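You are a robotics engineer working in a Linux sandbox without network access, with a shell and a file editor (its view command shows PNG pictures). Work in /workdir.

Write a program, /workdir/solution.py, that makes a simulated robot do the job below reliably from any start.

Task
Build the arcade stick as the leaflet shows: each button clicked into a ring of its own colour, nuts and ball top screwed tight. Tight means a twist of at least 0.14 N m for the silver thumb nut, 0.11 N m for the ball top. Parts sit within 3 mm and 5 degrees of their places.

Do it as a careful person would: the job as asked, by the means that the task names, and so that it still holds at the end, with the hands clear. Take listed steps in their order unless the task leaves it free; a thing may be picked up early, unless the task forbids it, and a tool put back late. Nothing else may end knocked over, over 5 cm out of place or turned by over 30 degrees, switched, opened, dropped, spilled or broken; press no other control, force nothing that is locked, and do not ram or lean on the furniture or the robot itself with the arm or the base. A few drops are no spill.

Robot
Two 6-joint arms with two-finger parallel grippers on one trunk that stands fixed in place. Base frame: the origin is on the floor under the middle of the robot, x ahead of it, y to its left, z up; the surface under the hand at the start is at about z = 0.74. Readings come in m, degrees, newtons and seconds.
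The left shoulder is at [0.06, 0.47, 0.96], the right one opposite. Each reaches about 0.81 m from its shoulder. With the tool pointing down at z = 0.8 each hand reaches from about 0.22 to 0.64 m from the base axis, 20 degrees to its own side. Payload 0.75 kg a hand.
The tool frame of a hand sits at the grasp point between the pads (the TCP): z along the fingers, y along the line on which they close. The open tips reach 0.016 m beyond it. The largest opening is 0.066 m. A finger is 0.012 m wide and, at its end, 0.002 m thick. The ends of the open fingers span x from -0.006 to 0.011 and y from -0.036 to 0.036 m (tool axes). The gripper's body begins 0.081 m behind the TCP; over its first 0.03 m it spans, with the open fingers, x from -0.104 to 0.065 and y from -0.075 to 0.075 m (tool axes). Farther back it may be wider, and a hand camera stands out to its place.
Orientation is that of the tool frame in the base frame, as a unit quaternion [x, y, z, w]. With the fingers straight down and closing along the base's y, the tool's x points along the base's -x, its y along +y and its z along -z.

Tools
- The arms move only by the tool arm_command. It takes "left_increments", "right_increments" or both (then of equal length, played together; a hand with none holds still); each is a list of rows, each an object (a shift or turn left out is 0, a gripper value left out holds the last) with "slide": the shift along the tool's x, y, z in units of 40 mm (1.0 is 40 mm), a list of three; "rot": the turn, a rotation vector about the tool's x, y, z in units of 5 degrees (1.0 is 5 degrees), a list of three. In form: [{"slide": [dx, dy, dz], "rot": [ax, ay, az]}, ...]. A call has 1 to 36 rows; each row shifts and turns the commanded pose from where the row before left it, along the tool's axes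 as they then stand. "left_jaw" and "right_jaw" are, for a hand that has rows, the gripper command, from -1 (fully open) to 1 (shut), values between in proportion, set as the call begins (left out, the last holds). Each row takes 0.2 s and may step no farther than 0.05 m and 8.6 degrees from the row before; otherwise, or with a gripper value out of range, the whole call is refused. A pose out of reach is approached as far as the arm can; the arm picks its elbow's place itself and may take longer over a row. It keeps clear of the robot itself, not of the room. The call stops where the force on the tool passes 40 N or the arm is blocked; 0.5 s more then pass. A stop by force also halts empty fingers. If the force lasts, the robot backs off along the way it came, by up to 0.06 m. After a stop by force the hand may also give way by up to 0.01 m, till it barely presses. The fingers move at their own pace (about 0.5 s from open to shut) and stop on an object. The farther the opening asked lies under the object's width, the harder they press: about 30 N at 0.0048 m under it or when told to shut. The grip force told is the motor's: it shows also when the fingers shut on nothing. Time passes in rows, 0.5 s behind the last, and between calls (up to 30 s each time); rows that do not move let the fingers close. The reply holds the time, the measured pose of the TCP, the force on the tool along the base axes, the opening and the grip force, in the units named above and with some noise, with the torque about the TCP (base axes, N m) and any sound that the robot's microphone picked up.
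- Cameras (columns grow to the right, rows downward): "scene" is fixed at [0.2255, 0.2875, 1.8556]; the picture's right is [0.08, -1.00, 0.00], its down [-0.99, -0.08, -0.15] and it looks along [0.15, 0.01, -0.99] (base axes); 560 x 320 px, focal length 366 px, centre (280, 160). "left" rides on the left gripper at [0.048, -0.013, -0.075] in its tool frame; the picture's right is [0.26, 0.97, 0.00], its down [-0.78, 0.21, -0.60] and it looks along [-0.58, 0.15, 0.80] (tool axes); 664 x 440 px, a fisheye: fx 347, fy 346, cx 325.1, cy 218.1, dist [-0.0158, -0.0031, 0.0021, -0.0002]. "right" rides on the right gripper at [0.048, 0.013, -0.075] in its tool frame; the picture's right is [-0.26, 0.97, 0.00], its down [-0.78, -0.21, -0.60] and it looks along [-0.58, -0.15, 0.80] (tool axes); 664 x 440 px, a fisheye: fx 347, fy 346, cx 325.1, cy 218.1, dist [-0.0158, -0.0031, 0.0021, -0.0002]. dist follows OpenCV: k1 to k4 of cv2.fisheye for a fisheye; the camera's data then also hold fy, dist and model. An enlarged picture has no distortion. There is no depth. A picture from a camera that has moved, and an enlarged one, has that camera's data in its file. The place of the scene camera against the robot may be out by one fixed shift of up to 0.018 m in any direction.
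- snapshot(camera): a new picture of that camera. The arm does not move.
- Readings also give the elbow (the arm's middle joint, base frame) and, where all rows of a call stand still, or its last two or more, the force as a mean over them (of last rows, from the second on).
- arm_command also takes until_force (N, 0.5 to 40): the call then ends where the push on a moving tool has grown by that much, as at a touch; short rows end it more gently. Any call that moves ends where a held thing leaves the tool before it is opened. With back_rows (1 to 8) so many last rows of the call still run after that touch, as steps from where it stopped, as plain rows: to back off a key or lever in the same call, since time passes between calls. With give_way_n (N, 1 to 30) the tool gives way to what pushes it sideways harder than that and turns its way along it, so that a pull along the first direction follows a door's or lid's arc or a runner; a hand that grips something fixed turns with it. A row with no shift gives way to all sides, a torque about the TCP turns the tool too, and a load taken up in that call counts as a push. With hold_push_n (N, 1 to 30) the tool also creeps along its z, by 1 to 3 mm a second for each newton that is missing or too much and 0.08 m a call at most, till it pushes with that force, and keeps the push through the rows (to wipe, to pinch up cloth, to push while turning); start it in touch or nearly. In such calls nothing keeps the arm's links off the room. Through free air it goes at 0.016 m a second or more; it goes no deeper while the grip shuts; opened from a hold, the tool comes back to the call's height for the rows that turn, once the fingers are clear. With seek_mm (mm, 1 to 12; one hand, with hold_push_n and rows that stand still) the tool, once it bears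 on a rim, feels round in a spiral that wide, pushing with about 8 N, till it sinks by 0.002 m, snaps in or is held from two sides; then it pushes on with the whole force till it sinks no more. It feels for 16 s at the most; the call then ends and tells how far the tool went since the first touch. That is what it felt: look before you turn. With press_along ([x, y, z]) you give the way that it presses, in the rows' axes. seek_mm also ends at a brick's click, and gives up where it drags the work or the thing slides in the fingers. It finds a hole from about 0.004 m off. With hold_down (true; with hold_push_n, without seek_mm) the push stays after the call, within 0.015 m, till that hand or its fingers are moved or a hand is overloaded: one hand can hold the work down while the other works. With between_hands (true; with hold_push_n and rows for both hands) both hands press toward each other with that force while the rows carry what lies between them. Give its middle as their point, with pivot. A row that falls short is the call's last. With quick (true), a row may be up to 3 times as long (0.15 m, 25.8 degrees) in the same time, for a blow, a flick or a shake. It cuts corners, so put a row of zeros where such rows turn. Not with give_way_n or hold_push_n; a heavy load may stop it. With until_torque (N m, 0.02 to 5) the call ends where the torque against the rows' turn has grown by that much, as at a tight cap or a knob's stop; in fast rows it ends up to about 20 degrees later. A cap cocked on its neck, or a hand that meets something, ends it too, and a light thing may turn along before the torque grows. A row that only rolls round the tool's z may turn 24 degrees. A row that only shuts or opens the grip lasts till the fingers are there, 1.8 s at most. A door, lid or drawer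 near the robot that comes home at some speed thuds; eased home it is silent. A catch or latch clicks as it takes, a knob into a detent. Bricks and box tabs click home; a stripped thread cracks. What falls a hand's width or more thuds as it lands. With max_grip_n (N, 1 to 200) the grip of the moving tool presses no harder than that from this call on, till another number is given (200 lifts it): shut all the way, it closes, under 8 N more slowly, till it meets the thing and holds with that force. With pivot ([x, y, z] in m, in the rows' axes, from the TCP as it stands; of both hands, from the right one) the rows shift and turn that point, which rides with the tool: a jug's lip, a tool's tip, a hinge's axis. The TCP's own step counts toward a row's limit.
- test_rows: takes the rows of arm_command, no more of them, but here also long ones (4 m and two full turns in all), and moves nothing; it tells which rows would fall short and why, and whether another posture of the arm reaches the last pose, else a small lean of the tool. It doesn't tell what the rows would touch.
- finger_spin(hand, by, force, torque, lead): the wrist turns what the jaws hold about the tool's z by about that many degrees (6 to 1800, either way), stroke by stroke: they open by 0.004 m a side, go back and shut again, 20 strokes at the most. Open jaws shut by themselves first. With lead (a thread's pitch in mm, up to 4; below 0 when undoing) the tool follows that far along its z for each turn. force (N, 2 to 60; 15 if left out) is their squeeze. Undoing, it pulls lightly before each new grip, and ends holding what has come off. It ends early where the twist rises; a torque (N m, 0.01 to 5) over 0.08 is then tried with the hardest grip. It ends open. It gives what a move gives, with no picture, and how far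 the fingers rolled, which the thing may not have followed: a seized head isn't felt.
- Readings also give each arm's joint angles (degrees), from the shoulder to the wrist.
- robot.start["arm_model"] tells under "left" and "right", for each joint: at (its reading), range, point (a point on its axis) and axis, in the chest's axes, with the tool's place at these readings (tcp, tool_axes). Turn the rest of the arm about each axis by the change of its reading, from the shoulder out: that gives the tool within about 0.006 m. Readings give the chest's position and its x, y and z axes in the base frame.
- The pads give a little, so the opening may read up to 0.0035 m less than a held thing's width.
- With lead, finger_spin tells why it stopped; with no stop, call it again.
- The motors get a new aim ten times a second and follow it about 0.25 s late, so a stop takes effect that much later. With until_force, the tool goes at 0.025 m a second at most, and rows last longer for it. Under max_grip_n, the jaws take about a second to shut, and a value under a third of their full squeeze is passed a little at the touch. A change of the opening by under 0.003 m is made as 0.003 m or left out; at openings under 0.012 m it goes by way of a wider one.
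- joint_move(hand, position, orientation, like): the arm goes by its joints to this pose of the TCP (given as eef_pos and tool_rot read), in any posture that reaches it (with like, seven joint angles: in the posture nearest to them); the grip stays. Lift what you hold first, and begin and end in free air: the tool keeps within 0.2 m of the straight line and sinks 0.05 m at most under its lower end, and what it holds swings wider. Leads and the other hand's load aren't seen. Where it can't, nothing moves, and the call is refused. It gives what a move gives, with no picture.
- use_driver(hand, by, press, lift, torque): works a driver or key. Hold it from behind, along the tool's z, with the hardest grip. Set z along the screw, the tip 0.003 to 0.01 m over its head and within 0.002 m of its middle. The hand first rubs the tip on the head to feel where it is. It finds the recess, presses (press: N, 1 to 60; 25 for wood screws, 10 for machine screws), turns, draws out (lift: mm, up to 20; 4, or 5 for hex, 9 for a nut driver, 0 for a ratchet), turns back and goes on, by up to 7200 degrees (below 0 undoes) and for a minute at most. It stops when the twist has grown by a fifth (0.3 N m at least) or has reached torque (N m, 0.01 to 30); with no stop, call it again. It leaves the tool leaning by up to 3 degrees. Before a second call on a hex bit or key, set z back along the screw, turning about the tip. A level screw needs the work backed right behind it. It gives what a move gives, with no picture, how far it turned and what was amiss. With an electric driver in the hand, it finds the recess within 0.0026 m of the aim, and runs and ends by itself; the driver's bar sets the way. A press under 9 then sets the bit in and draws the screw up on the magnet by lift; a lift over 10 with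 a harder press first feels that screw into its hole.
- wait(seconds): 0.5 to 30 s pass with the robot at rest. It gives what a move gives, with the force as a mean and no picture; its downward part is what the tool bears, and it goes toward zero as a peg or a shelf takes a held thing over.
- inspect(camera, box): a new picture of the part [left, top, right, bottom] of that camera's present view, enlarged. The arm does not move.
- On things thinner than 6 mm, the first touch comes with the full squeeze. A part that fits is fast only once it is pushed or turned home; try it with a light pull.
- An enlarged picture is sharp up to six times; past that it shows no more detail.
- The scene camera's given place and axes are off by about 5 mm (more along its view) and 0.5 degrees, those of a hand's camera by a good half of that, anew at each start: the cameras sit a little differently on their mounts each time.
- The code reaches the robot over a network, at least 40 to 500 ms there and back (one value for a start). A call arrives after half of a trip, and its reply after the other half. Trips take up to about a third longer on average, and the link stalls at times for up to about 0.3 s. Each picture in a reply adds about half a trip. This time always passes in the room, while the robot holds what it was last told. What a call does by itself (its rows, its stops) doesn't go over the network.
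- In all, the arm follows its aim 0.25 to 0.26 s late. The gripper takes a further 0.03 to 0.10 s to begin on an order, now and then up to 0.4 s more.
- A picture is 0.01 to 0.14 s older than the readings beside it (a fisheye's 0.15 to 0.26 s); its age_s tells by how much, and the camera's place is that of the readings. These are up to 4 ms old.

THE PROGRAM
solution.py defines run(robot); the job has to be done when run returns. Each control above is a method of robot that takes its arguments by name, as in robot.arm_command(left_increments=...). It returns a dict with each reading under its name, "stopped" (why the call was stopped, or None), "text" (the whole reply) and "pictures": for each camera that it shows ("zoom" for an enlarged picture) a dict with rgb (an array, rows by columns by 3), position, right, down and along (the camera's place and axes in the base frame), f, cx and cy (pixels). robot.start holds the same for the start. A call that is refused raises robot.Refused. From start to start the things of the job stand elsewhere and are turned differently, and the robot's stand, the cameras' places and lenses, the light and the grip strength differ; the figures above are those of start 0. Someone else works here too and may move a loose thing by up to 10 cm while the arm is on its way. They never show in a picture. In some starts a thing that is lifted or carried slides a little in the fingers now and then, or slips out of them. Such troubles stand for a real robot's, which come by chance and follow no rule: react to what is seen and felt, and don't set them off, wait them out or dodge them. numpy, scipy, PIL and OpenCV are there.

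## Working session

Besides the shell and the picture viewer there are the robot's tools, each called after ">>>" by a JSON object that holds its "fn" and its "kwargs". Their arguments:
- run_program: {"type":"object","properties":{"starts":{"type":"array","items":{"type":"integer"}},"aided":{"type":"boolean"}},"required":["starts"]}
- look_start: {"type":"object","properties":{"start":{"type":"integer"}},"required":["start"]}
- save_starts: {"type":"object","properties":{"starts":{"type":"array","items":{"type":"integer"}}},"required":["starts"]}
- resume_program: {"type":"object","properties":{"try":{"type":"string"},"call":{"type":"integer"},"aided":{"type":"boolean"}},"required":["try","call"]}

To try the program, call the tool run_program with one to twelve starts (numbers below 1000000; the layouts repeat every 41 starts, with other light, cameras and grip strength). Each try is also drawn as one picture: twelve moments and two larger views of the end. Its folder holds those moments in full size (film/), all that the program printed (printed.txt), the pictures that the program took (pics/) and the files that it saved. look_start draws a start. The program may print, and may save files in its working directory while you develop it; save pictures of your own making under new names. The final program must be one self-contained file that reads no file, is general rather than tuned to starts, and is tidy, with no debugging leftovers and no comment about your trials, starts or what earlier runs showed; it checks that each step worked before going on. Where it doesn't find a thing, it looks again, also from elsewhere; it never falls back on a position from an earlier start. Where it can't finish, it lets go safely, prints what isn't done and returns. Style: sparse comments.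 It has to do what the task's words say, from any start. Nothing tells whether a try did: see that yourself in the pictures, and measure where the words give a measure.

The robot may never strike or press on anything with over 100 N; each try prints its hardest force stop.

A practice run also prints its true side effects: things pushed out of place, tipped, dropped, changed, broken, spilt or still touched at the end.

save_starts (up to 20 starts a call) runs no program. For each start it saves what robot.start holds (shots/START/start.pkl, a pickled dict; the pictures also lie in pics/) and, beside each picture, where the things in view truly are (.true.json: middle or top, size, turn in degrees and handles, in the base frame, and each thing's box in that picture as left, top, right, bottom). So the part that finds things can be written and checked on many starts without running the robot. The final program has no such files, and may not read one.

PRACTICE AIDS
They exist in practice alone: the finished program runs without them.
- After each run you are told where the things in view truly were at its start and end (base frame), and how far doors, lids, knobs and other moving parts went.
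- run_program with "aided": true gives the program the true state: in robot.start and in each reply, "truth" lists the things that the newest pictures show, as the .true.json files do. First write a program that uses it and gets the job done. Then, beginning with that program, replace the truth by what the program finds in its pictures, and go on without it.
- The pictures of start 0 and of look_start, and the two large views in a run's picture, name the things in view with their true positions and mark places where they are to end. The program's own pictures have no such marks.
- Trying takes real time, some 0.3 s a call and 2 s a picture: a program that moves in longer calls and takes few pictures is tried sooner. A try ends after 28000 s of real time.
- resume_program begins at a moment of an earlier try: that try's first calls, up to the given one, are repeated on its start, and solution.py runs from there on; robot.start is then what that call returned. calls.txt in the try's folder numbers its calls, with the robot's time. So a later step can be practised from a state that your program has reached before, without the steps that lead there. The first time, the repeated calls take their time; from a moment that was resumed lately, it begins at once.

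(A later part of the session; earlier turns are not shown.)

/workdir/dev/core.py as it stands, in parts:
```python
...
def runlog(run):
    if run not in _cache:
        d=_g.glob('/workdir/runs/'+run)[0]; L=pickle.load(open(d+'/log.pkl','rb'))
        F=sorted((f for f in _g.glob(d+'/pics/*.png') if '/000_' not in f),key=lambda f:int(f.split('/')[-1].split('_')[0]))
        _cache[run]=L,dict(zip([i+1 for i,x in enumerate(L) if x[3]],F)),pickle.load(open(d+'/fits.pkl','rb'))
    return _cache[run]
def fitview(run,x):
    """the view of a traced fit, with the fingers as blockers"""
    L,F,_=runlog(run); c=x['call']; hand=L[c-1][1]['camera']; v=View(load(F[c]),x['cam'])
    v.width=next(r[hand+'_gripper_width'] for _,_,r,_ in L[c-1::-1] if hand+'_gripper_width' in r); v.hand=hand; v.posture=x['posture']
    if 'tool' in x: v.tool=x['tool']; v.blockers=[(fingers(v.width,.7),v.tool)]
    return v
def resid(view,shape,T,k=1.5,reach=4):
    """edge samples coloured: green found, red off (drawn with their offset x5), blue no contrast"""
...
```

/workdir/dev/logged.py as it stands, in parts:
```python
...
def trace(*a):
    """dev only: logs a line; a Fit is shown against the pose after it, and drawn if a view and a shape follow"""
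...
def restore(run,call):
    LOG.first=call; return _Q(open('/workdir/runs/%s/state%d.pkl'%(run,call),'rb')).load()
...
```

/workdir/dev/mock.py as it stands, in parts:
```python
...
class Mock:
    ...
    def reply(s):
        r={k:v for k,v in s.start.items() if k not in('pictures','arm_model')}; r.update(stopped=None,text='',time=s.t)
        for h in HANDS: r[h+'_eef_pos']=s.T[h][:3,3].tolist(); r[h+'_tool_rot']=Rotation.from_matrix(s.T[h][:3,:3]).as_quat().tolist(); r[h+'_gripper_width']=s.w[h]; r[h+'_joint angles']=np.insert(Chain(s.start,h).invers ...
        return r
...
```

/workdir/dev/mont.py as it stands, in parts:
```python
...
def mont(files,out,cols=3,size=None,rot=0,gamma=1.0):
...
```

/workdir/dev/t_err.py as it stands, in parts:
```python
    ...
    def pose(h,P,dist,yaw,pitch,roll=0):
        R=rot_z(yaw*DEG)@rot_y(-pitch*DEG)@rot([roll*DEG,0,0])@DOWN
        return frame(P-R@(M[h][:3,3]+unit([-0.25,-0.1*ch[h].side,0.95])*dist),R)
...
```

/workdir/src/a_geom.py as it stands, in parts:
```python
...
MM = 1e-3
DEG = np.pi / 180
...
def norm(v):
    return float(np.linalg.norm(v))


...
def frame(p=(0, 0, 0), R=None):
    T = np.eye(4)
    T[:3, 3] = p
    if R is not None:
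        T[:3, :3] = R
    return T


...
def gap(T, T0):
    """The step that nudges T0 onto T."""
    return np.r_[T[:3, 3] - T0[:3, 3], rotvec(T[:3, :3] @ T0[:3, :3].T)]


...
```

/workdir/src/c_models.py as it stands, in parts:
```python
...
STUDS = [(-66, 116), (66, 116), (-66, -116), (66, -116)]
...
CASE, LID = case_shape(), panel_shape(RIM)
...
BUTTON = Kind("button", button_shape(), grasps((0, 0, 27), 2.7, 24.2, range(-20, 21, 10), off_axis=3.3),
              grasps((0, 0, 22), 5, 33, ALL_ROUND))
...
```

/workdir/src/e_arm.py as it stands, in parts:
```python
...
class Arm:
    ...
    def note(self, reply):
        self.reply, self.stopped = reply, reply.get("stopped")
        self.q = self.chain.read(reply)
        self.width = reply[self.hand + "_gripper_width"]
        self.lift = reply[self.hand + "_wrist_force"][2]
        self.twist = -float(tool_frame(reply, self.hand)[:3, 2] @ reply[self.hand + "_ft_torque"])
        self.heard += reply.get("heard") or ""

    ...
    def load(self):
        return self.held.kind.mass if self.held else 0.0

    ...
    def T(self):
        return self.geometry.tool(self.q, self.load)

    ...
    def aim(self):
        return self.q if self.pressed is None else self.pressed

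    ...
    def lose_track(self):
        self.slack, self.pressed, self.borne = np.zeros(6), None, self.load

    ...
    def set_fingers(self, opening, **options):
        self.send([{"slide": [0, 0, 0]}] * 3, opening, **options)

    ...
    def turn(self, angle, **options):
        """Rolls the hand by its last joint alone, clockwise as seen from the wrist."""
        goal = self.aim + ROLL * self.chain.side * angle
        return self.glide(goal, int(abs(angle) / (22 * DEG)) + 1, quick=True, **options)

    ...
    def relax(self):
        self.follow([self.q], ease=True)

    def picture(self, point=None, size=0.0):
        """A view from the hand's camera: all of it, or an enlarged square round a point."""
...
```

```bash
cd /workdir; cat dev/logged.py dev/t_1.py dev/core.py dev/mock.py dev/build.sh dev/show.py dev/py
```

```text
import pickle, time, traceback
np.set_printoptions(precision=4, suppress=True, linewidth=170)
_U=np.array([1e3,1e3,1e3,57.296,57.296,57.296])
def trace(*a):
    """dev only: logs a line; a Fit is shown against the pose after it, and drawn if a view and a shape follow"""
    out=[]; a=list(a)
    while a:
        x=a.pop(0)
        if isinstance(x,Fit):
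            T0=a.pop(0); out.append('%.2f/%d %s'%(x.score,x.count,(gap(x.T,T0)*_U).round(1)))
            if a and isinstance(a[0],View):
                v,sh=a.pop(0),a.pop(0); out.append('pic%d'%LOG.pics)
                LOG.fits.append(dict(tag=out[0],call=LOG.pics,T=x.T,T0=T0,cam=v.T,score=x.score,uv=visible_edges(v,sh,x.T)[1].astype('f4'),posture=v.posture,what=str(out[1]),**({'tool':v.blockers[0][1]} if v.blockers else {})))
        elif isinstance(x,np.ndarray) and x.shape==(6,): out.append(str((x*_U).round(1)))
        elif isinstance(x,float): out.append('%.4g'%x)
        elif x!='' if isinstance(x,str) else True: out.append(str(x))
    print('%4d %4.0fs'%(len(LOG.log),LOG.time),*out)
class Logged:
    def __init__(s,robot):
        s.robot=robot; s.start=robot.start; s.Refused=robot.Refused; s.log=[]; s.extra={}; s.fits=[]; s.time=0; s.pics=0; s.first=0; s.truth=robot.start.get('truth')
    def __getattr__(s,name):
        def call(**k):
            r=getattr(s.robot,name)(**k)
            s.log.append((name,k,{a:b for a,b in r.items() if a not in('pictures',)},{c:{a:b for a,b in p.items() if a!='rgb'} for c,p in r.get('pictures',{}).items()}))
            s.text=r['text']; s.time=r.get('time',s.time); s.truth=r.get('truth',s.truth)
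            if r.get('pictures'): s.pics=len(s.log)
            odd={a:b for a,b in r.items() if b and not a.startswith(('left_','right_','chest','left joints','right joints')) and a not in('pictures','text','time','truth','arm_model')}
            if odd: trace('   >',name,odd)
            return r
        return call
    def save(s):
        pickle.dump(s.log,open('log.pkl','wb')); pickle.dump(s.extra,open('extra.pkl','wb')); pickle.dump(s.start,open('start.pkl','wb')); pickle.dump(s.fits,open('fits.pkl','wb'))
class _P(pickle.Pickler):
    def persistent_id(s,o):
        if o is LOG: return 'LOG'
        if isinstance(o,(type,Kind,Shape)): return next((k for k,v in globals().items() if v is o),None)
class _Q(pickle.Unpickler):
    def persistent_load(s,k): return globals()[k]
def checkpoint(*state):
    _P(open('state%d.pkl'%(len(LOG.log)+LOG.first),'wb')).dump(state); trace('checkpoint',len(LOG.log)+LOG.first)
def restore(run,call):
    LOG.first=call; return _Q(open('/workdir/runs/%s/state%d.pkl'%(run,call),'rb')).load()
def run(robot):
    import sys
    r=Logged(robot); t=time.time(); out=sys.stdout; sys.stdout=open('log.txt','w',buffering=1); r.say=lambda *a:print(*a,file=out)
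    globals()['LOG']=r
    try: test(r)
    except Exception: print(traceback.format_exc()); r.say(traceback.format_exc()[-300:])
    finally: sys.stdout=out; r.save(); print('real %.0f s, sim %.0f s'%(time.time()-t,r.time))
KINDS={'steel weight':WEIGHT,'encoder board':BOARD,'lever unit':LEVER,'button panel':PANEL,'dust washer':WASHER,'shaft sleeve':SLEEVE,'silver thumb nut':NUT,'arcade button':BUTTON,'ball top':BALL}
def true_parts(truth,shift=np.zeros(3)):
    out=[]
    for t in truth:
        k=next((v for n,v in KINDS.items() if n in t['name']),None)
        if k is None: continue
        yaw=(t['yaw']+90*(k is PANEL))*DEG
        p=Part(k,frame(np.array(t['centre'])-k.height/2*UP+shift,rot_z(0 if k.round else yaw)),t['name'].split()[0] if k is BUTTON else None); p.tilt=t['tilt']; out.append(p)
    return out
def setup(robot):
    b=Builder(robot); L,R=b.arms
    b.find_case(); b.calibrate(L)
    PP=np.array([t['centre'] for t in robot.start['truth'] if t['name']=='button panel'][0]); PC=PP+[.035,-.300,0]; PC[2]=.750
    shift=b.case.T[:3,3]-PC; trace('case',gap(b.case.T,frame(PC)))
    b.parts=true_parts(robot.start['truth'],shift)
    b.calibrate(R); trace('case',gap(b.case.T,frame(PC))); b.shift=b.case.T[:3,3]-PC
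    b.travel(L,None); b.travel(R,None); b.places=leaflet()
    for p,c in zip(b.places[8:16],'red red yellow yellow green green blue blue'.split()): p.colour=c
    return b
def refresh(b):
    LOG.snapshot(camera='scene'); fitted=[p for p in b.parts if p.seat is not None]
    b.parts=fitted+[p for p in true_parts(LOG.truth,b.shift) if abs(apply(inv(b.case.T),p.middle)[:2]/[.08,.13]).max()>1]
def get(b,place):
    for k in range(3):
        try:
            refresh(b); goal=b.case.T@place.seat
            part=min((p for p in b.parts if p.kind is place.kind and p.seat is None and (p.tilt<5 or not p.kind.round) and p.colour==place.colour),key=lambda p:norm(p.middle-goal[:3,3]))
            for a in b.arms: a.heard=''
            return b.bring(part,place)
        except Trouble as e:
            trace('trouble',e)
            if any(a.held for a in b.arms) or k==2: raise
def done(b,place,arm,pose,opening):
    part=arm.held; b.let_go(arm,opening); part.T=pose
    try: b.locate(arm,part)
    except Trouble as e: trace('trouble',e)
    trace('placed',gap(part.T,pose)); part.T=pose; part.seat=place.seat
def spin(b,arm,pose):
    total=0; tilt=np.arccos(-arm.T[2,2]); trace('tilt',tilt/DEG)
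    for stroke in range(12):
        q=arm.q[5]; arm.turn(160*DEG-arm.chain.side*arm.aim[5],push=2); total+=abs(arm.q[5]-q)
        trace('stroke',total/DEG,'twist',arm.twist,'lag',(arm.aim[5]-arm.q[5])/DEG,'lift',arm.lift,gap(arm.T@frame(arm.grasp.pad),pose)[:3]*1e3,arm.width,arm.reply[arm.hand+'_gripper_force'])
        middle=pose[:3,3]+UP*(arm.grasp.touch[2]+.0015+.006*np.sin(tilt)+.0007*max(0,7-total/360/DEG))
        tight=arm.twist>.1
        b.regrip(arm,middle,10)
        if tight: break
    return middle
def test(robot):
    b=setup(robot); L,R=b.arms; P=b.places
    for place in P[:4]: done(b,place,*get(b,place)); checkpoint(b)
    x=arm,pose,opening=get(b,P[7]); middle=spin(b,arm,pose); checkpoint(b,x,middle)
    for squeeze in(10,16,200):
        b.regrip(arm,middle,squeeze); out=[]
        for k in range(10): arm.turn(3*DEG,push=0); out.append('%.2f/%.1f'%(arm.twist,(arm.aim[5]-arm.q[5])/DEG))
        arm.turn(30*DEG,push=0); trace('steps',squeeze,*out,arm.twist)
    done(b,P[7],*x)
    for place in(P[8],P[12]):
        x=get(b,place); b.click(*x[:2]); done(b,place,*x)
    checkpoint(b)
    for place in P[16:18]: done(b,place,*get(b,place))
    b.travel(L,None); b.travel(R,None); robot.snapshot(camera='scene'); checkpoint(b)
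import glob as _g
for _f in sorted(_g.glob('/workdir/src/[a-y]_*.py')):
    exec(compile(open(_f).read(),_f,'exec'))
def trace(*a): pass
import sys; sys.path.insert(0,'/workdir/dev')
from util import *
from mont import mont
def camT(c): return frame(c['position'],Rotation.from_matrix(np.c_[c['right'],c['down'],c['along']]).as_matrix())
def draw(view,items,k=1,gamma=0.7):
    im=(255*(view.rgb/255.)**gamma).astype('u1'); im=cv2.resize(im,None,fx=k,fy=k,interpolation=cv2.INTER_CUBIC)
    for i,(sh,T) in enumerate(items):
        _,uv,_,_=visible_edges(view,sh,T)
        for u in uv: cv2.circle(im,tuple(np.round(((u+0.5)*k-0.5)*16).astype(int)),14,[(255,0,255),(0,255,255),(255,255,0)][i%3],-1,cv2.LINE_AA,4)
    return im
def shots(run):
    """(file, hand, picture, last readings) for each picture of an old-style log"""
    L=pickle.load(open(f'/workdir/runs/{run}/log.pkl','rb'))
    F=[f for f in sorted(glob.glob(f'/workdir/runs/{run}/pics/*.png')) if '/000_' not in f]; out=[]
    for n,k,r,p in L:
        if 'left_eef_pos' in r: last=r
        if n in('inspect','snapshot'): f=F[len(out)]; out.append((f,k['camera'],load(f),last))
    return out
def toolT(r,h): return frame(r[h+'_eef_pos'],Rotation.from_quat(r[h+'_tool_rot']).as_matrix())
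U=np.array([1e3,1e3,1e3,57.296,57.296,57.296])
class Replay:
    """Arms for a logged run; view(i) gives picture i under the present calibration."""
    def __init__(s,run):
        s.S=shots(run); f=f'/workdir/runs/{run}/start.pkl'
        import os
        s.start=pickle.load(open(f if os.path.exists(f) else f'/workdir/shots/{run.split("start")[1]}/start.pkl','rb'))
        s.arms={h:Arm(s,h) for h in HANDS}; s.cal=Calibration([a.geometry for a in s.arms.values()])
    def snapshot(s,camera): return {'pictures':{camera:s.pic}}
    def view(s,i):
        f,h,s.pic,r=s.S[i]; a=s.arms[h]; a.note(r); v=a.picture(); v.arm=a; v.file=f; return v
def tri(obs):
    A=np.zeros((3,3)); b=np.zeros(3)
    for v,uv in obs: d=v.rays(np.array(uv,float)-0.5); P=np.eye(3)-np.outer(d,d); A+=P; b+=P@v.eye
    X=np.linalg.solve(A,b); return X,max(norm(np.cross(X-v.eye,v.rays(np.array(uv,float)-0.5))) for v,uv in obs)*1e3
_cache={}
def runlog(run):
    if run not in _cache:
        d=_g.glob('/workdir/runs/'+run)[0]; L=pickle.load(open(d+'/log.pkl','rb'))
        F=sorted((f for f in _g.glob(d+'/pics/*.png') if '/000_' not in f),key=lambda f:int(f.split('/')[-1].split('_')[0]))
        _cache[run]=L,dict(zip([i+1 for i,x in enumerate(L) if x[3]],F)),pickle.load(open(d+'/fits.pkl','rb'))
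    return _cache[run]
def fitview(run,x):
    """the view of a traced fit, with the fingers as blockers"""
    L,F,_=runlog(run); c=x['call']; hand=L[c-1][1]['camera']; v=View(load(F[c]),x['cam'])
    v.width=next(r[hand+'_gripper_width'] for _,_,r,_ in L[c-1::-1] if hand+'_gripper_width' in r); v.hand=hand; v.posture=x['posture']
    if 'tool' in x: v.tool=x['tool']; v.blockers=[(fingers(v.width,.7),v.tool)]
    return v
def resid(view,shape,T,k=1.5,reach=4):
    """edge samples coloured: green found, red off (drawn with their offset x5), blue no contrast"""
    im=cv2.resize((255*(view.rgb/255.)**.7).astype('u1'),None,fx=k,fy=k,interpolation=cv2.INTER_CUBIC)
    _,uv,n,pol=visible_edges(view,shape,T); off,con=view.edges_across(uv,n,reach,pol)
    j=(np.clip((con-.06)/.35,0,1)/(1+(off/1.5)**2)**2).argmax(1); o=off[np.arange(len(j)),j]; c=con[np.arange(len(j)),j]
    P=lambda u:tuple(np.round(((u+.5)*k-.5)*16).astype(int))
    for u,m,a,b in zip(uv,n,o,c):
        col=(0,90,255) if b<.12 else (0,255,0) if abs(a)<.5 else (255,0,0)
        cv2.circle(im,P(u),20,col,-1,cv2.LINE_AA,4)
        if b>=.12: cv2.line(im,P(u),P(u+5*a*m),col,1,cv2.LINE_AA,4)
    return im
"""Kinematic stand-in for the robot with blind fits, to catch slips in the code before a real try."""
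import sys,pickle,numpy as np,os
from scipy.spatial.transform import Rotation
exec(compile(open('/workdir/solution.py').read(),'solution.py','exec'))
class Mock:
    Refused=RuntimeError
    def __init__(s,n):
        s.start=pickle.load(open(f'/workdir/runs/011_start{n}/start.pkl','rb')); s.T={h:tool_frame(s.start,h) for h in HANDS}; s.M={h:inv(s.T[h])@camera_frame(s.start['pictures'][h]) for h in HANDS}; s.t=0; s.w={h:.066 for h in HANDS}
    def reply(s):
        r={k:v for k,v in s.start.items() if k not in('pictures','arm_model')}; r.update(stopped=None,text='',time=s.t)
        for h in HANDS: r[h+'_eef_pos']=s.T[h][:3,3].tolist(); r[h+'_tool_rot']=Rotation.from_matrix(s.T[h][:3,:3]).as_quat().tolist(); r[h+'_gripper_width']=s.w[h]; r[h+'_joint angles']=np.insert(Chain(s.start,h).inverse(s.T[h])/DEG,2,0).tolist()
        return r
    def arm_command(s,**k):
        s.t+=.6
        for h in HANDS:
            if h+'_jaw' in k: s.w[h]=(1-k[h+'_jaw'])*.033 or WIDTH[0]
            for w in k.get(h+'_increments',[]): s.T[h]=s.T[h]@frame(np.array(w.get('slide',[0,0,0]))*.04,rot(np.array(w.get('rot',[0,0,0]))*5*DEG)); s.t+=.2
        return s.reply()
    def snapshot(s,camera,key=None):
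        p=dict(s.start['pictures'][camera])
        if camera in HANDS: C=s.T[camera]@s.M[camera]; p.update(position=C[:3,3],right=C[:3,0],down=C[:3,1],along=C[:3,2])
        return {'pictures':{key or camera:p},'text':''}
    def inspect(s,camera,box): return s.snapshot(camera,'zoom')
    def __getattr__(s,n): return lambda **k: s.reply()
m=Mock(int(sys.argv[1])); WIDTH=[.02]
PC=np.array([t['centre'] for t in m.start['truth'] if t['name']=='button panel'][0])+[.035,-.3,-.022]
def fit_shape(view,shape,T,cov,reach,prior=None): return Fit(T,np.diag([1e8]*3+[1e6]*3),.9,300)
def best_fit(view,shape,starts,*a): return fit_shape(view,shape,starts[0],0,0)
Plan.best_places=lambda s,shape,poses,span,count=3:[frame(PC) if shape is CASE else poses[len(poses)//2]]
_take=Handler.take
def take(s,arm,part,g): WIDTH[0]=g.width-.001; return _take(s,arm,part,g)
Handler.take=take
Handler.sink=lambda s,arm,pose,level,free:(arm.go(pose@inv(arm.grip)),0.)[1]
Arm.LOAD_FRICTION=Arm.LOAD_FRICTION*0; Arm.FRICTION=Arm.FRICTION*1e-3; Arm.DROOP=Arm.DROOP*0
os.chdir('/tmp'); run(m)
#!/bin/bash
# build.sh [test file]: concatenates src (and a dev test) into solution.py
cd /workdir; cat src/[a-y]_*.py > solution.py
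if [ -n "$1" ]; then cat dev/logged.py "$1" >> solution.py; else cat src/z_*.py >> solution.py; fi
python3 -m py_compile solution.py && wc -l solution.py
"""show.py RUN call[:tag] ... : pictures of a run with the fits drawn -> pics/v.png"""
import sys,pickle,glob,cv2,numpy as np,os,argparse
sys.path.insert(0,'/workdir/dev'); from mont import mont
a=argparse.ArgumentParser(); a.add_argument('run'); a.add_argument('calls',nargs='+'); a.add_argument('-c',type=int,default=3); a.add_argument('-s',type=int,default=520); a.add_argument('-n',action='store_true'); a=a.parse_args()
os.system('rm -f /workdir/pics/v.png'); ims=[]; run=a.run
for c in a.calls:
    if '/' in c: run,c=c.split('/')
    d=glob.glob('/workdir/runs/'+run)[0]; F=pickle.load(open(d+'/fits.pkl','rb')); c=int(c)
    L=pickle.load(open(d+'/log.pkl','rb')); f=sorted((f for f in glob.glob(d+'/pics/*.png') if '/000_' not in f),key=lambda f:int(f.split('/')[-1].split('_')[0]))[sum(bool(x[3]) for x in L[:c])-1]; im=cv2.imread(f)[...,::-1]; im=(255*(im/255.)**.75).astype('u1'); im=cv2.resize(im,None,fx=2,fy=2,interpolation=cv2.INTER_CUBIC)
    for i,x in enumerate([x for x in F if x['call']==c and not a.n]):
        for u in x['uv']: cv2.circle(im,tuple(np.round(((u+.5)*2-.5)*16).astype(int)),28,[(255,0,255),(0,255,255),(255,255,0)][i%3],-1,cv2.LINE_AA,4)
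    cv2.putText(im,str(c),(8,40),0,1.4,(255,255,0),3); ims.append(im)
mont(ims,'/workdir/pics/v.png',a.c,a.s)
#!/bin/bash
rm -f /workdir/pics/v.png; cd /workdir/dev; (echo "from core import *"; cat) > /workdir/dev/_tmp.py; python3 _tmp.py 2>&1 | cut -c1-${W:-170} | tail -${N:-60}
```

```bash
cd /workdir; cut -c1-150 runs/020_start1/log.txt | grep -v "stops so far" | sed -n '/tilt/,$p' | head -70; ls start0/pics; cat runs/020_start1/calls.txt | sed -n '195,236p' | cut -c1-120
```

```text
 189  270s tilt 5.118
 190  272s stroke 157.6 twist 0.02417 lag -0.125 lift 6.1 [-1.3976 -0.0913 16.5688] 0.02 31.2
 196  286s stroke 477.7 twist -0.001418 lag -0.2154 lift 0.9 [ 0.4044 -0.3045 12.7865] 0.0207 8.1
 202  300s stroke 796.9 twist 0.03112 lag -0.7207 lift 1.5 [-0.0595  0.0283 13.9972] 0.0207 8.7
 210  315s stroke 1115 twist 0.05539 lag -0.6259 lift 1 [-0.1866 -0.0239 12.7771] 0.0207 8.5
 215  328s stroke 1435 twist -0.009246 lag -0.2057 lift 2 [-1.6064 -0.0567 11.4515] 0.0207 8.1
 221  341s stroke 1756 twist 0.002867 lag -0.007495 lift -0.4 [-0.5601  0.0554  9.4256] 0.0207 9.6
 228  355s stroke 2075 twist 0.0324 lag -0.2923 lift 1.3 [-0.2101 -0.0401 11.2767] 0.0207 9
 233  368s    > arm_command {'stopped': 'stopped in row 13 (left hand): the held thing left the tool; the commanded pose is now the measured one', 'st
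 233  368s stroke 2347 twist -0.01302 lag 0 lift -0.8 [ 4.8607 16.9259  7.9922] 0 9.4
 243  388s stroke 2664 twist 0.00415 lag -0.4402 lift 0.5 [-0.819   0.6599 10.4047] 0 0.1
 249  402s stroke 2984 twist -0.01323 lag 0.09303 lift 0.7 [-1.8552  0.8843  7.9063] 0 0.1
 255  416s stroke 3305 twist -0.02783 lag 0.01455 lift 0 [-1.7398  1.0515  8.9694] 0.0002 0
 261  430s stroke 3624 twist 0.02499 lag -0.5258 lift 0.4 [-1.8445  2.4055  7.8729] 0.0007 0.1
 266  441s checkpoint 266
 283  460s steps 10 0.02/-0.3 -0.01/-0.2 0.01/-0.2 -0.01/-0.1 -0.00/-0.1 0.03/-0.0 -0.01/-0.0 -0.02/-0.3 0.02/-0.0 0.03/-0.2 -0.02893
 300  480s steps 16 0.04/0.2 0.01/-0.3 -0.00/-0.4 -0.00/-0.4 -0.02/-0.2 0.02/-0.7 -0.02/-0.4 -0.01/0.1 0.01/-0.3 0.01/-0.3 0.01881
 315  496s steps 200 -0.04/-0.2 0.04/-0.0 0.02/-0.2 0.04/-0.2 -0.01/-0.0 0.05/-0.0 0.03/0.1 -0.05/0.1 -0.01/-0.0 0.01/0.2 0.03112
 320  502s locate nut 0.05/239 [-2.6  1.9 -0.8 -0.  -0.   0. ] pic320
 320  502s trouble the nut is not where it was
 320  502s placed [0. 0. 0. 0. 0. 0.]
 321  502s route button left [0. 0. 0.] [0.4596 0.3477 0.7809] 1.119e-07
 323  506s locate button 0.49/355 [ 2.4 -0.3 -1.1 -0.2 -0.2  0. ] pic323
 328  513s grasp [ 0.6  0.   1.4  0.2 -0.3 -0.1] opening 0.0312
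 329  515s width 0.0274
 333  520s trouble the fingers missed the button
 334  520s route button left [0. 0. 0.] [0.4596 0.3477 0.7809] 1.118e-07
 336  522s locate button 0.49/352 [ 2.4 -0.8 -1.  -0.3 -0.2  0. ] pic336
 344  531s grasp [-0.2 -0.4  1.3  0.4 -0.  -0.3] opening 0.0312
 345  533s width 0.0228
 348  535s grip button 0.35/259 [ 0.3 -0.5 -0.7 -0.6 -0.2 -0. ] pic348
 350  540s grip button 0.36/265 [-1.7  0.6  1.2 -0.4  2.6  0. ] pic350
 350  540s track left 0.37/578 [-19.4  -6.9   1.1  -0.1  -0.2  11.8] pic350
 351  540s grip button 0.37/253 [ 0.8 -0.2 -1.1  0.4 -0.3 -0. ] pic351
 351  540s track left 0.35/571 [-17.9  -7.4   2.1  -0.2  -0.6  11.8] pic351
 353  547s grip button 0.29/254 [ 0.5 -0.1 -0.6  0.1 -0.3 -0. ] pic353
 353  547s track left 0.34/511 [-19.9  -6.7   0.6  -0.   -0.1  11.8] pic353
 356  553s tap [-0. -0.] [ 0.304  -0.1443]
 356  553s    sink [ 1.9 -0.7 25.  -0.3 -0.3 -0.1] 1.3
 357  554s    sink [ 0.8  0.4 19.   0.   0.2 -0.1] 5.8
 358  555s tap [-0.3 -0. ] [0.0699 0.3608]
 358  555s    sink [ 1.4  0.  22.5 -0.1 -0.1 -0. ] -0.5
 359  556s    sink [ 0.6  0.6 19.5  0.1  0.1 -0.1] 2.2
 360  558s    sink [ 0.4  0.7 18.8  0.1  0.2 -0.1] 12.3
 362  559s tap [-0.6 -0.3] [-0.3706 -0.3593]
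 362  559s    sink [ 1.8 -0.5 23.6 -0.3 -0.2  0.2] 0
 363  561s    sink [-1.2 -0.3 19.  -0.2  0.6  0.3] 1.4
 364  562s    sink [-1.3 -0.3 18.7 -0.3  0.7  0.4] 8.5
 366  564s tap [-0.   0.6] [0.5101 0.7939]
 366  564s    sink [ 1.9 -0.2 23.  -0.  -0.4 -0.1] 0.3
 367  565s    sink [ 1.9  0.  18.7  0.2 -0.1 -0.4] 8.6
 370  568s tap [-0.6 -0.9] [-0.4646 -1.7112]
 370  568s    sink [ 1.9 -1.4 24.2 -0.6 -0.2  0.1] -0.1
 371  569s    sink [ 0.7 -0.9 19.2 -0.5  0.3  0.1] 2
 372  570s    sink [ 0.3 -0.7 18.6 -0.5  0.5  0.1] 7.6
 374  572s tap [-0.9  1.2] [-0.4744  0.4916]
 374  572s    sink [ 2.4 -1.3 24.7 -0.1 -0.3 -0.1] -0.3
 375  573s    sink [-0.2  0.3 19.1  0.2  0.7  0.1] 2.4
 376  574s    sink [-0.4  0.5 18.8  0.2  0.7  0.1] 9.7
 379  577s tap [ 1.5 -0. ] [1.5725 0.0351]
 379  577s    sink [ 1.8 -0.5 24.3 -0.3 -0.7 -0.1] 0.1
 380  578s    sink [ 1.5 -0.6 18.7 -0.2 -0.3 -0. ] 9.2
 383  581s tap [-1.5  0.9] [-1.3299  1.374 ]
 383  581s    sink [ 1.3  0.1 22.5  0.   0.2 -0. ] 0.5
 384  582s    sink [-1.6  0.5 18.6  0.1  1.1 -0. ] 12.6
 387  585s tap [ 0.6 -1.5] [ 1.2318 -1.5769]
 387  585s    sink [ 2.1 -0.5 23.2 -0.7 -0.6  0.1] 0.1
 388  586s    sink [ 1.2 -1.8 18.8 -0.9 -0.2 -0.3] 8.8
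 391  589s tap [-1.8 -0.3] [-1.685  -0.1933]
 391  589s    sink [ 1.5 -0.3 23.  -0.3  0.1  0. ] -0.3
000_left.json
000_left.png
000_right.json
000_right.png
000_scene.json
000_scene.png
195 282.7 s arm_command
196 286.4 s arm_command
197 287.4 s arm_command
198 289.4 s arm_command
199 293.2 s arm_command
200 294.1 s arm_command
201 296.5 s arm_command
202 300.2 s arm_command
203 301.2 s arm_command
204 302.7 s arm_command
205 306.6 s arm_command
206 307.5 s arm_command
207 308.4 s arm_command
208 309.4 s arm_command
209 311.6 s arm_command
210 315.4 s arm_command
211 316.3 s arm_command
212 318.3 s arm_command
213 322.0 s arm_command
214 324.1 s arm_command
215 328.0 s arm_command
216 328.9 s arm_command
217 330.5 s arm_command
218 334.2 s arm_command
219 335.1 s arm_command
220 337.3 s arm_command
221 341.0 s arm_command
222 342.0 s arm_command
223 343.5 s arm_command
224 347.2 s arm_command
225 348.2 s arm_command
226 349.1 s arm_command
227 351.3 s arm_command
228 355.0 s arm_command
229 355.9 s arm_command
230 357.5 s arm_command
231 361.2 s arm_command
232 363.5 s arm_command
233 367.9 s arm_command
234 368.8 s arm_command
235 370.3 s arm_command
236 373.7 s arm_command
```

View /workdir/start0/pics/000_scene.png

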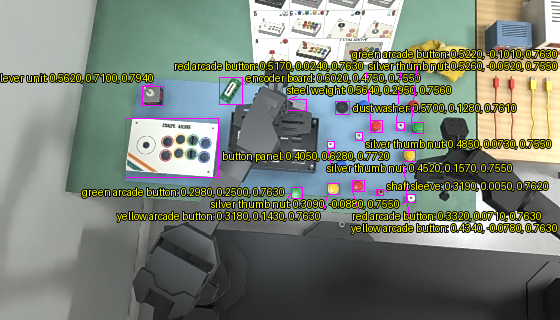

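```bash
cd /workdir; cat > dev/t_nut.py <<'E'
def test(robot):
    b,(arm,pose,opening),middle=restore('020_start1',266); LOG.first=232
    arm.note(robot.start); arm.lose_track()
    arm.set_fingers(0.0,max_grip_n=200); total=0
    def say(tag):
        trace(tag,total/DEG,'twist %.3f'%arm.twist,'lag %.2f'%((arm.aim[5]-arm.q[5])/DEG),'lift',arm.lift,(gap(arm.T@frame(arm.grasp.pad),pose)[:3]*1e3).round(1),arm.width,arm.reply[arm.hand+'_gripper_force'])
    say('start'); step=8
    for k in range(60):
        q=arm.q[5]; arm.turn(step*DEG,push=0); total+=abs(arm.q[5]-q); say('step')
        if abs(arm.twist)>.08: step=4
        if abs(arm.twist)>.33 or arm.stopped or arm.chain.side*arm.q[5]>163*DEG: break
    arm.set_fingers(0.0); say('wait')
    arm.relax(); say('relaxed')
    for k in range(4):
        q=arm.q[5]; arm.turn(2*DEG,push=0); total+=abs(arm.q[5]-q); say('again')
        if abs(arm.twist)>.3: break
    arm.relax(); arm.set_fingers(.04); arm.picture(); arm.picture(pose[:3,3],.06)
E
dev/build.sh dev/t_nut.py
```

```text
1580 solution.py
```

>>> {"fn": "resume_program", "kwargs": {"try": "020_start1", "call": 232, "aided": true}}

```text
start 1: the program ran to its end; ended at 413 s after 49 calls; force stops 0; side effects: none; picture: runs/021_start1/film.png
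truly, at the start (base frame, m): steel weight middle [0.589, 0.216, 0.756], turned -124.0 degrees; encoder board middle [0.612, 0.398, 0.755], turned -1.0 degrees; lever unit middle [0.551, 0.694, 0.794], turned 77.0 degrees; button panel middle [0.405, 0.628, 0.772], turned -90.0 degrees; dust washer middle [0.57, 0.128, 0.761], turned 90.0 degrees; shaft sleeve middle [0.563, 0.057, 0.762], turned 54.0 degrees; silver thumb nut middle [0.327, 0.172, 0.755], turned -27.0 degrees; silver thumb nut middle [0.518, 0.084, 0.755], turned -25.0 degrees; silver thumb nut middle [0.581, -0.092, 0.755], turned 155.0 degrees; silver thumb nut middle [0.525, -0.007, 0.755], turned -79.0 degrees; red arcade button middle [0.436, 0.081, 0.763], turned 102.0 degrees; red arcade button middle [0.338, -0.05, 0.763], turned -18.0 degrees; yellow arcade button middle [0.356, -0.143, 0.756], turned -11.0 degrees; yellow arcade button middle [0.465, 0.024, 0.763], turned 84.0 degrees; green arcade button middle [0.59, 0.014, 0.763], turned -5.0 degrees; green arcade button middle [0.276, 0.068, 0.756], turned -93.0 degrees
truly, at the end (base frame, m): steel weight middle [0.41, 0.286, 0.762], turned 91.0 degrees; encoder board middle [0.477, 0.287, 0.765], turned -90.0 degrees; lever unit middle [0.442, 0.404, 0.8], turned 1.0 degrees; button panel middle [0.443, 0.325, 0.802], turned -89.0 degrees; dust washer middle [0.57, 0.128, 0.761], turned 90.0 degrees; shaft sleeve middle [0.563, 0.057, 0.762], turned 54.0 degrees; silver thumb nut middle [0.327, 0.172, 0.755], turned -27.0 degrees; silver thumb nut middle [0.51, 0.211, 0.811], turned -20.0 degrees; silver thumb nut middle [0.581, -0.092, 0.755], turned 155.0 degrees; silver thumb nut middle [0.525, -0.007, 0.755], turned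 -79.0 degrees; red arcade button middle [0.437, 0.081, 0.763], turned 102.0 degrees; red arcade button middle [0.339, -0.05, 0.763], turned -18.0 degrees; yellow arcade button middle [0.356, -0.143, 0.756], turned -11.0 degrees; yellow arcade button middle [0.466, 0.024, 0.763], turned 84.0 degrees; green arcade button middle [0.591, 0.014, 0.763], turned -5.0 degrees; green arcade button middle [0.276, 0.068, 0.756], turned -93.0 degrees
real 158 s, sim 412 s
```

```bash
cd /workdir; cut -c1-150 runs/021_start1/log.txt | grep -v "stops so far" | head -70
```

```text
   1  365s start 0 twist 0.042 lag 0.00 lift 0.4 [-1.1 -0.2 11.6] 0.0202 28.8
   2  366s step 7.504 twist 0.053 lag -0.50 lift 0.6 [-1.2 -0.2 11.5] 0.0202 28.8
   3  367s step 15.52 twist 0.050 lag -0.48 lift 0.1 [-1.  -0.4 11.6] 0.0202 28.5
   4  368s step 23.52 twist 0.029 lag -0.48 lift 0.5 [-1.2 -0.4 11.5] 0.0202 28.7
   5  369s step 31.6 twist 0.041 lag -0.40 lift 0.1 [-1.2 -0.4 11.6] 0.0202 28.8
   6  370s step 39.51 twist 0.072 lag -0.49 lift -0.2 [-1.3 -0.4 11.6] 0.0202 28.9
   7  371s step 47.32 twist 0.092 lag -0.68 lift 1.1 [-1.3 -0.4 11.6] 0.0205 29.3
   8  372s step 51.82 twist 0.033 lag -0.18 lift -0.1 [-1.3 -0.4 11.6] 0.0205 29.7
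   9  373s step 56.11 twist 0.058 lag 0.11 lift 0.1 [-1.4 -0.4 11.6] 0.0205 29.9
  10  374s step 59.32 twist 0.035 lag -0.68 lift 1.6 [-1.4 -0.5 11.6] 0.0205 29.6
  11  375s step 63.31 twist 0.089 lag -0.69 lift -0.2 [-1.5 -0.3 11.6] 0.0205 29.2
  12  376s step 66.89 twist 0.086 lag -1.11 lift 0.5 [-1.4 -0.3 11.6] 0.0205 29.3
  13  377s step 71.02 twist 0.167 lag -0.98 lift 0.5 [-1.5 -0.4 11.6] 0.0205 29.5
  14  378s step 74.39 twist 0.207 lag -1.61 lift 0.3 [-1.5 -0.4 11.7] 0.0205 30
  15  379s step 78.22 twist 0.216 lag -1.78 lift 1.8 [-1.5 -0.4 11.7] 0.0205 29.7
  16  380s step 81.83 twist 0.273 lag -2.17 lift 0.5 [-1.6 -0.5 11.8] 0.0207 29.4
  17  380s step 85.93 twist 0.280 lag -2.07 lift 0.4 [-1.9 -0.6 11.8] 0.0207 29.8
  18  381s step 90.09 twist 0.257 lag -1.91 lift 0.8 [-2.2 -1.  11.7] 0.0207 31
  19  382s step 94.21 twist 0.272 lag -1.79 lift 0.4 [-2.8 -1.5 11.7] 0.0207 30.5
  20  383s step 98.91 twist 0.029 lag -1.09 lift 0.4 [-3.7 -1.8 11.6] 0.0207 30.4
  21  384s step 103.5 twist 0.055 lag -0.50 lift 0.9 [-5.  -2.1 11.5] 0.02 27.5
  22  385s step 107.4 twist 0.078 lag -0.58 lift 1.2 [-5.9 -2.4 11.3] 0.0196 26.8
  23  386s step 110.8 twist 0.157 lag -1.20 lift 4.5 [-6.2 -2.4 11.1] 0.0193 26.6
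  24  387s step 115.2 twist 0.135 lag -0.79 lift 3 [-7.4 -2.4 11. ] 0.0191 25.2
  25  388s step 119.7 twist 0.025 lag -0.31 lift 5.6 [-8.2 -2.  10.8] 0.0182 22.2
  26  390s step 124.1 twist 0.023 lag 0.09 lift 5.9 [-8.8 -1.2 10.4] 0.017 30.9
  27  390s step 127 twist 0.086 lag -0.99 lift 5.5 [-9.4 -0.9 10.3] 0.0166 31.6
  28  392s step 130.5 twist 0.173 lag -1.50 lift 6.4 [-9.6 -0.5 10.4] 0.0163 30.6
  29  392s step 134.7 twist 0.194 lag -1.29 lift 7.1 [-10.    0.   10.1] 0.0159 31.3
  30  393s step 139.1 twist 0.131 lag -0.89 lift 6.8 [-10.1   0.5  10.2] 0.0147 28.6
  31  394s step 142.6 twist 0.242 lag -1.39 lift 10.6 [-10.1   1.   10.1] 0.014 26
  32  395s step 146.3 twist 0.252 lag -1.68 lift 10.9 [-10.3   1.9   9.8] 0.0136 24.3
  33  396s step 150.7 twist 0.264 lag -1.28 lift 8.6 [-10.2   2.7   9.8] 0.0126 21.5
  34  397s step 154.5 twist 0.233 lag -1.48 lift 9.5 [-10.2   3.2   9.8] 0.012 19.1
  35  399s step 160 twist 0.053 lag -0.00 lift 8.4 [-9.4  5.5  9.8] 0.0076 31.3
  36  400s step 163.7 twist 0.037 lag -0.30 lift 9.2 [-9.1  6.6  9.7] 0.0064 30.7
  37  401s step 167.6 twist 0.091 lag -0.39 lift 12.3 [-8.8  7.3  9.6] 0.0053 31.2
  38  402s step 171.9 twist 0.014 lag -0.06 lift 8.8 [-8.4  8.1  9.7] 0.0046 30.6
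  39  403s    > arm_command {'stopped': 'stopped in row 1 (left hand): the held thing left the tool; the commanded pose is now the measured one', 'sto
  39  403s step 175.9 twist -0.033 lag 0.00 lift 5.7 [-6.1 11.3 10.2] 0 22.1
  40  405s wait 175.9 twist -0.020 lag 0.00 lift 3 [-6.1 11.3 10.3] 0 22.3
  41  406s relaxed 175.9 twist -0.021 lag 0.00 lift 1.6 [-6.1 11.3 10.4] 0 22.2
  42  406s again 177.7 twist -0.019 lag -0.19 lift 2.5 [-6.1 11.4 10.5] 0 21.9
  43  408s again 179.3 twist -0.020 lag -0.62 lift 0.7 [-5.4 12.7 10.5] 0 22
  44  408s again 181.7 twist -0.052 lag -0.23 lift 0.8 [-6.  11.6 10.5] 0 22.4
  45  410s again 183.3 twist -0.001 lag -0.62 lift 0.9 [-6.2 11.8 10.6] 0 22
```

```bash
cd /workdir
grep -h "track" runs/020_start1/log.txt runs/015_*/log.txt | cut -c1-90 | tail -32
dev/py <<'E'
run='020_start1'; L,F,fits=runlog(run); ims=[]
for x in fits:
    if x['call'] in(353,) or x['call']==336 or x['tag']=='track' and 170<x['call']<190 and len(ims)<1:
        v=fitview(run,x); sh=LID if x['tag']=='track' else BUTTON.shape
        ims.append(resid(v,sh,x['T'])); print(x['call'],x['tag'],x['score'])
mont(ims,'/workdir/pics/v.png',2,900)
for n in range(20):
    t=json.load(open(glob.glob(f'/workdir/shots/{n}/**/*scene.true.json',recursive=True)[0]))['things']
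    P=[np.array(x['centre']) for x in t if x['name']=='button panel']
    if P:
        c=P[0][:2]+[.035,-.3]; print(n,c,[round(min(norm(c+np.array(s)*MM-[.06,y]) for y in(.47,-.47)),3) for s in STUDS+[(25,-60),(19,-98)]])
E
```

```text
 142  215s track left 0.00/0 [0. 0. 0. 0. 0. 0.] pic142
 144  217s track left 0.00/0 [0. 0. 0. 0. 0. 0.] pic144
 172  252s track left 0.84/230 [ 0.6 -0.7  1.2 -0.   0.  -0. ] pic172
 173  252s track left 0.83/233 [-0. -0.  0.  0.  0.  0.] pic173
 175  254s track left 0.80/214 [-0.2 -0.  -0.   0.   0.   0. ] pic175
 350  540s track left 0.37/578 [-19.4  -6.9   1.1  -0.1  -0.2  11.8] pic350
 351  540s track left 0.35/571 [-17.9  -7.4   2.1  -0.2  -0.6  11.8] pic351
 353  547s track left 0.34/511 [-19.9  -6.7   0.6  -0.   -0.1  11.8] pic353
  49   84s track left 0.71/198 [ 0.3  0.1  0.1  0.  -0.1 -0.1] pic49
  51   86s track left 0.61/129 [ 0.1 -0.1  0.3  0.1 -0.1  0. ] pic51
  53   88s track left 0.65/119 [-0.1  0.  -0.1 -0.   0.   0. ] pic53
  50   71s track left 0.77/192 [ 0.1 -0.  -0.3  0.  -0.1  0. ] pic50
  52   73s track left 0.72/141 [ 0.1 -0.1  0.3  0.1 -0.1  0. ] pic52
  54   74s track left 0.71/117 [-0.  -0.1 -0.1 -0.   0.1  0. ] pic54
  79  108s track left 0.57/324 [-0.2  0.4 -0.3  0.   0.  -0.2] pic79
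  81  110s track left 0.52/300 [-0.1 -0.2  0.  -0.  -0.   0. ] pic81
  83  111s track left 0.61/240 [-0.  -0.2 -0.2  0.1 -0.1 -0. ] pic83
 107  142s track left 0.52/487 [ 0.2  0.2 -0.3  0.1  0.   0.1] pic107
 109  145s track left 0.51/493 [ 0.2 -0.1  0.2  0.   0.   0. ] pic109
 111  147s track left 0.51/485 [ 0.1  0.1 -0.1  0.   0.   0. ] pic111
 132  176s track left 0.00/0 [0. 0. 0. 0. 0. 0.] pic132
 134  178s track left 0.00/0 [0. 0. 0. 0. 0. 0.] pic134
 136  179s track left 0.00/0 [0. 0. 0. 0. 0. 0.] pic136
 164  209s track left 0.66/132 [-0.6 -0.8  0.5 -0.  -0.1  0.1] pic164
 165  209s track left 0.66/134 [ 0.1 -0.1 -0.  -0.  -0.1 -0. ] pic165
 167  211s track left 0.64/135 [ 0.2 -0.3  0.  -0.  -0.   0. ] pic167
 295  359s track left 0.71/582 [-0.8  0.1  0.7 -0.  -0.  -0. ] pic295
 296  359s track left 0.72/582 [-0. -0.  0.  0. -0.  0.] pic296
 298  361s track left 0.71/570 [-0.3 -0.2 -0.1  0.  -0.  -0. ] pic298
 358  442s track left 0.72/444 [-2.1  1.3  0.3  0.  -0.  -0.9] pic358
 359  442s track left 0.76/443 [ 0.1 -0.   0.1  0.   0.  -0.1] pic359
 361  444s track left 0.74/430 [ 0.4  0.1  0.1 -0.  -0.1 -0.1] pic361
172 track 0.8429332238690014
336 locate 0.48756663798677463
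353 grip 0.28911374443286997
353 track 0.3353423108033359
0 [0.44  0.328] [0.315, 0.447, 0.406, 0.515, 0.453, 0.466]
1 [0.44  0.328] [0.315, 0.447, 0.406, 0.515, 0.453, 0.466]
2 [0.44  0.278] [0.323, 0.452, 0.44, 0.542, 0.477, 0.493]
3 [0.44  0.078] [0.418, 0.524, 0.534, 0.621, 0.607, 0.601]
4 [0.44  0.078] [0.418, 0.524, 0.534, 0.621, 0.607, 0.601]
5 [0.44  0.278] [0.323, 0.452, 0.44, 0.542, 0.477, 0.493]
6 [0.44  0.178] [0.36, 0.479, 0.515, 0.604, 0.537, 0.558]
7 [0.39  0.228] [0.293, 0.416, 0.445, 0.534, 0.466, 0.487]
8 [0.39  0.128] [0.348, 0.456, 0.529, 0.605, 0.536, 0.562]
9 [0.44  0.178] [0.36, 0.479, 0.515, 0.604, 0.537, 0.558]
10 [0.44  0.278] [0.323, 0.452, 0.44, 0.542, 0.477, 0.493]
11 [0.44  0.128] [0.387, 0.5, 0.555, 0.639, 0.571, 0.594]
12 [0.44  0.078] [0.418, 0.524, 0.534, 0.621, 0.607, 0.601]
13 [0.44  0.078] [0.418, 0.524, 0.534, 0.621, 0.607, 0.601]
14 [0.44  0.078] [0.418, 0.524, 0.534, 0.621, 0.607, 0.601]
15 [0.44  0.278] [0.323, 0.452, 0.44, 0.542, 0.477, 0.493]
16 [0.44  0.278] [0.323, 0.452, 0.44, 0.542, 0.477, 0.493]
17 [0.44  0.278] [0.323, 0.452, 0.44, 0.542, 0.477, 0.493]
18 [0.49  0.278] [0.372, 0.502, 0.477, 0.584, 0.52, 0.535]
19 [0.44  0.228] [0.338, 0.463, 0.476, 0.572, 0.505, 0.524]
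```

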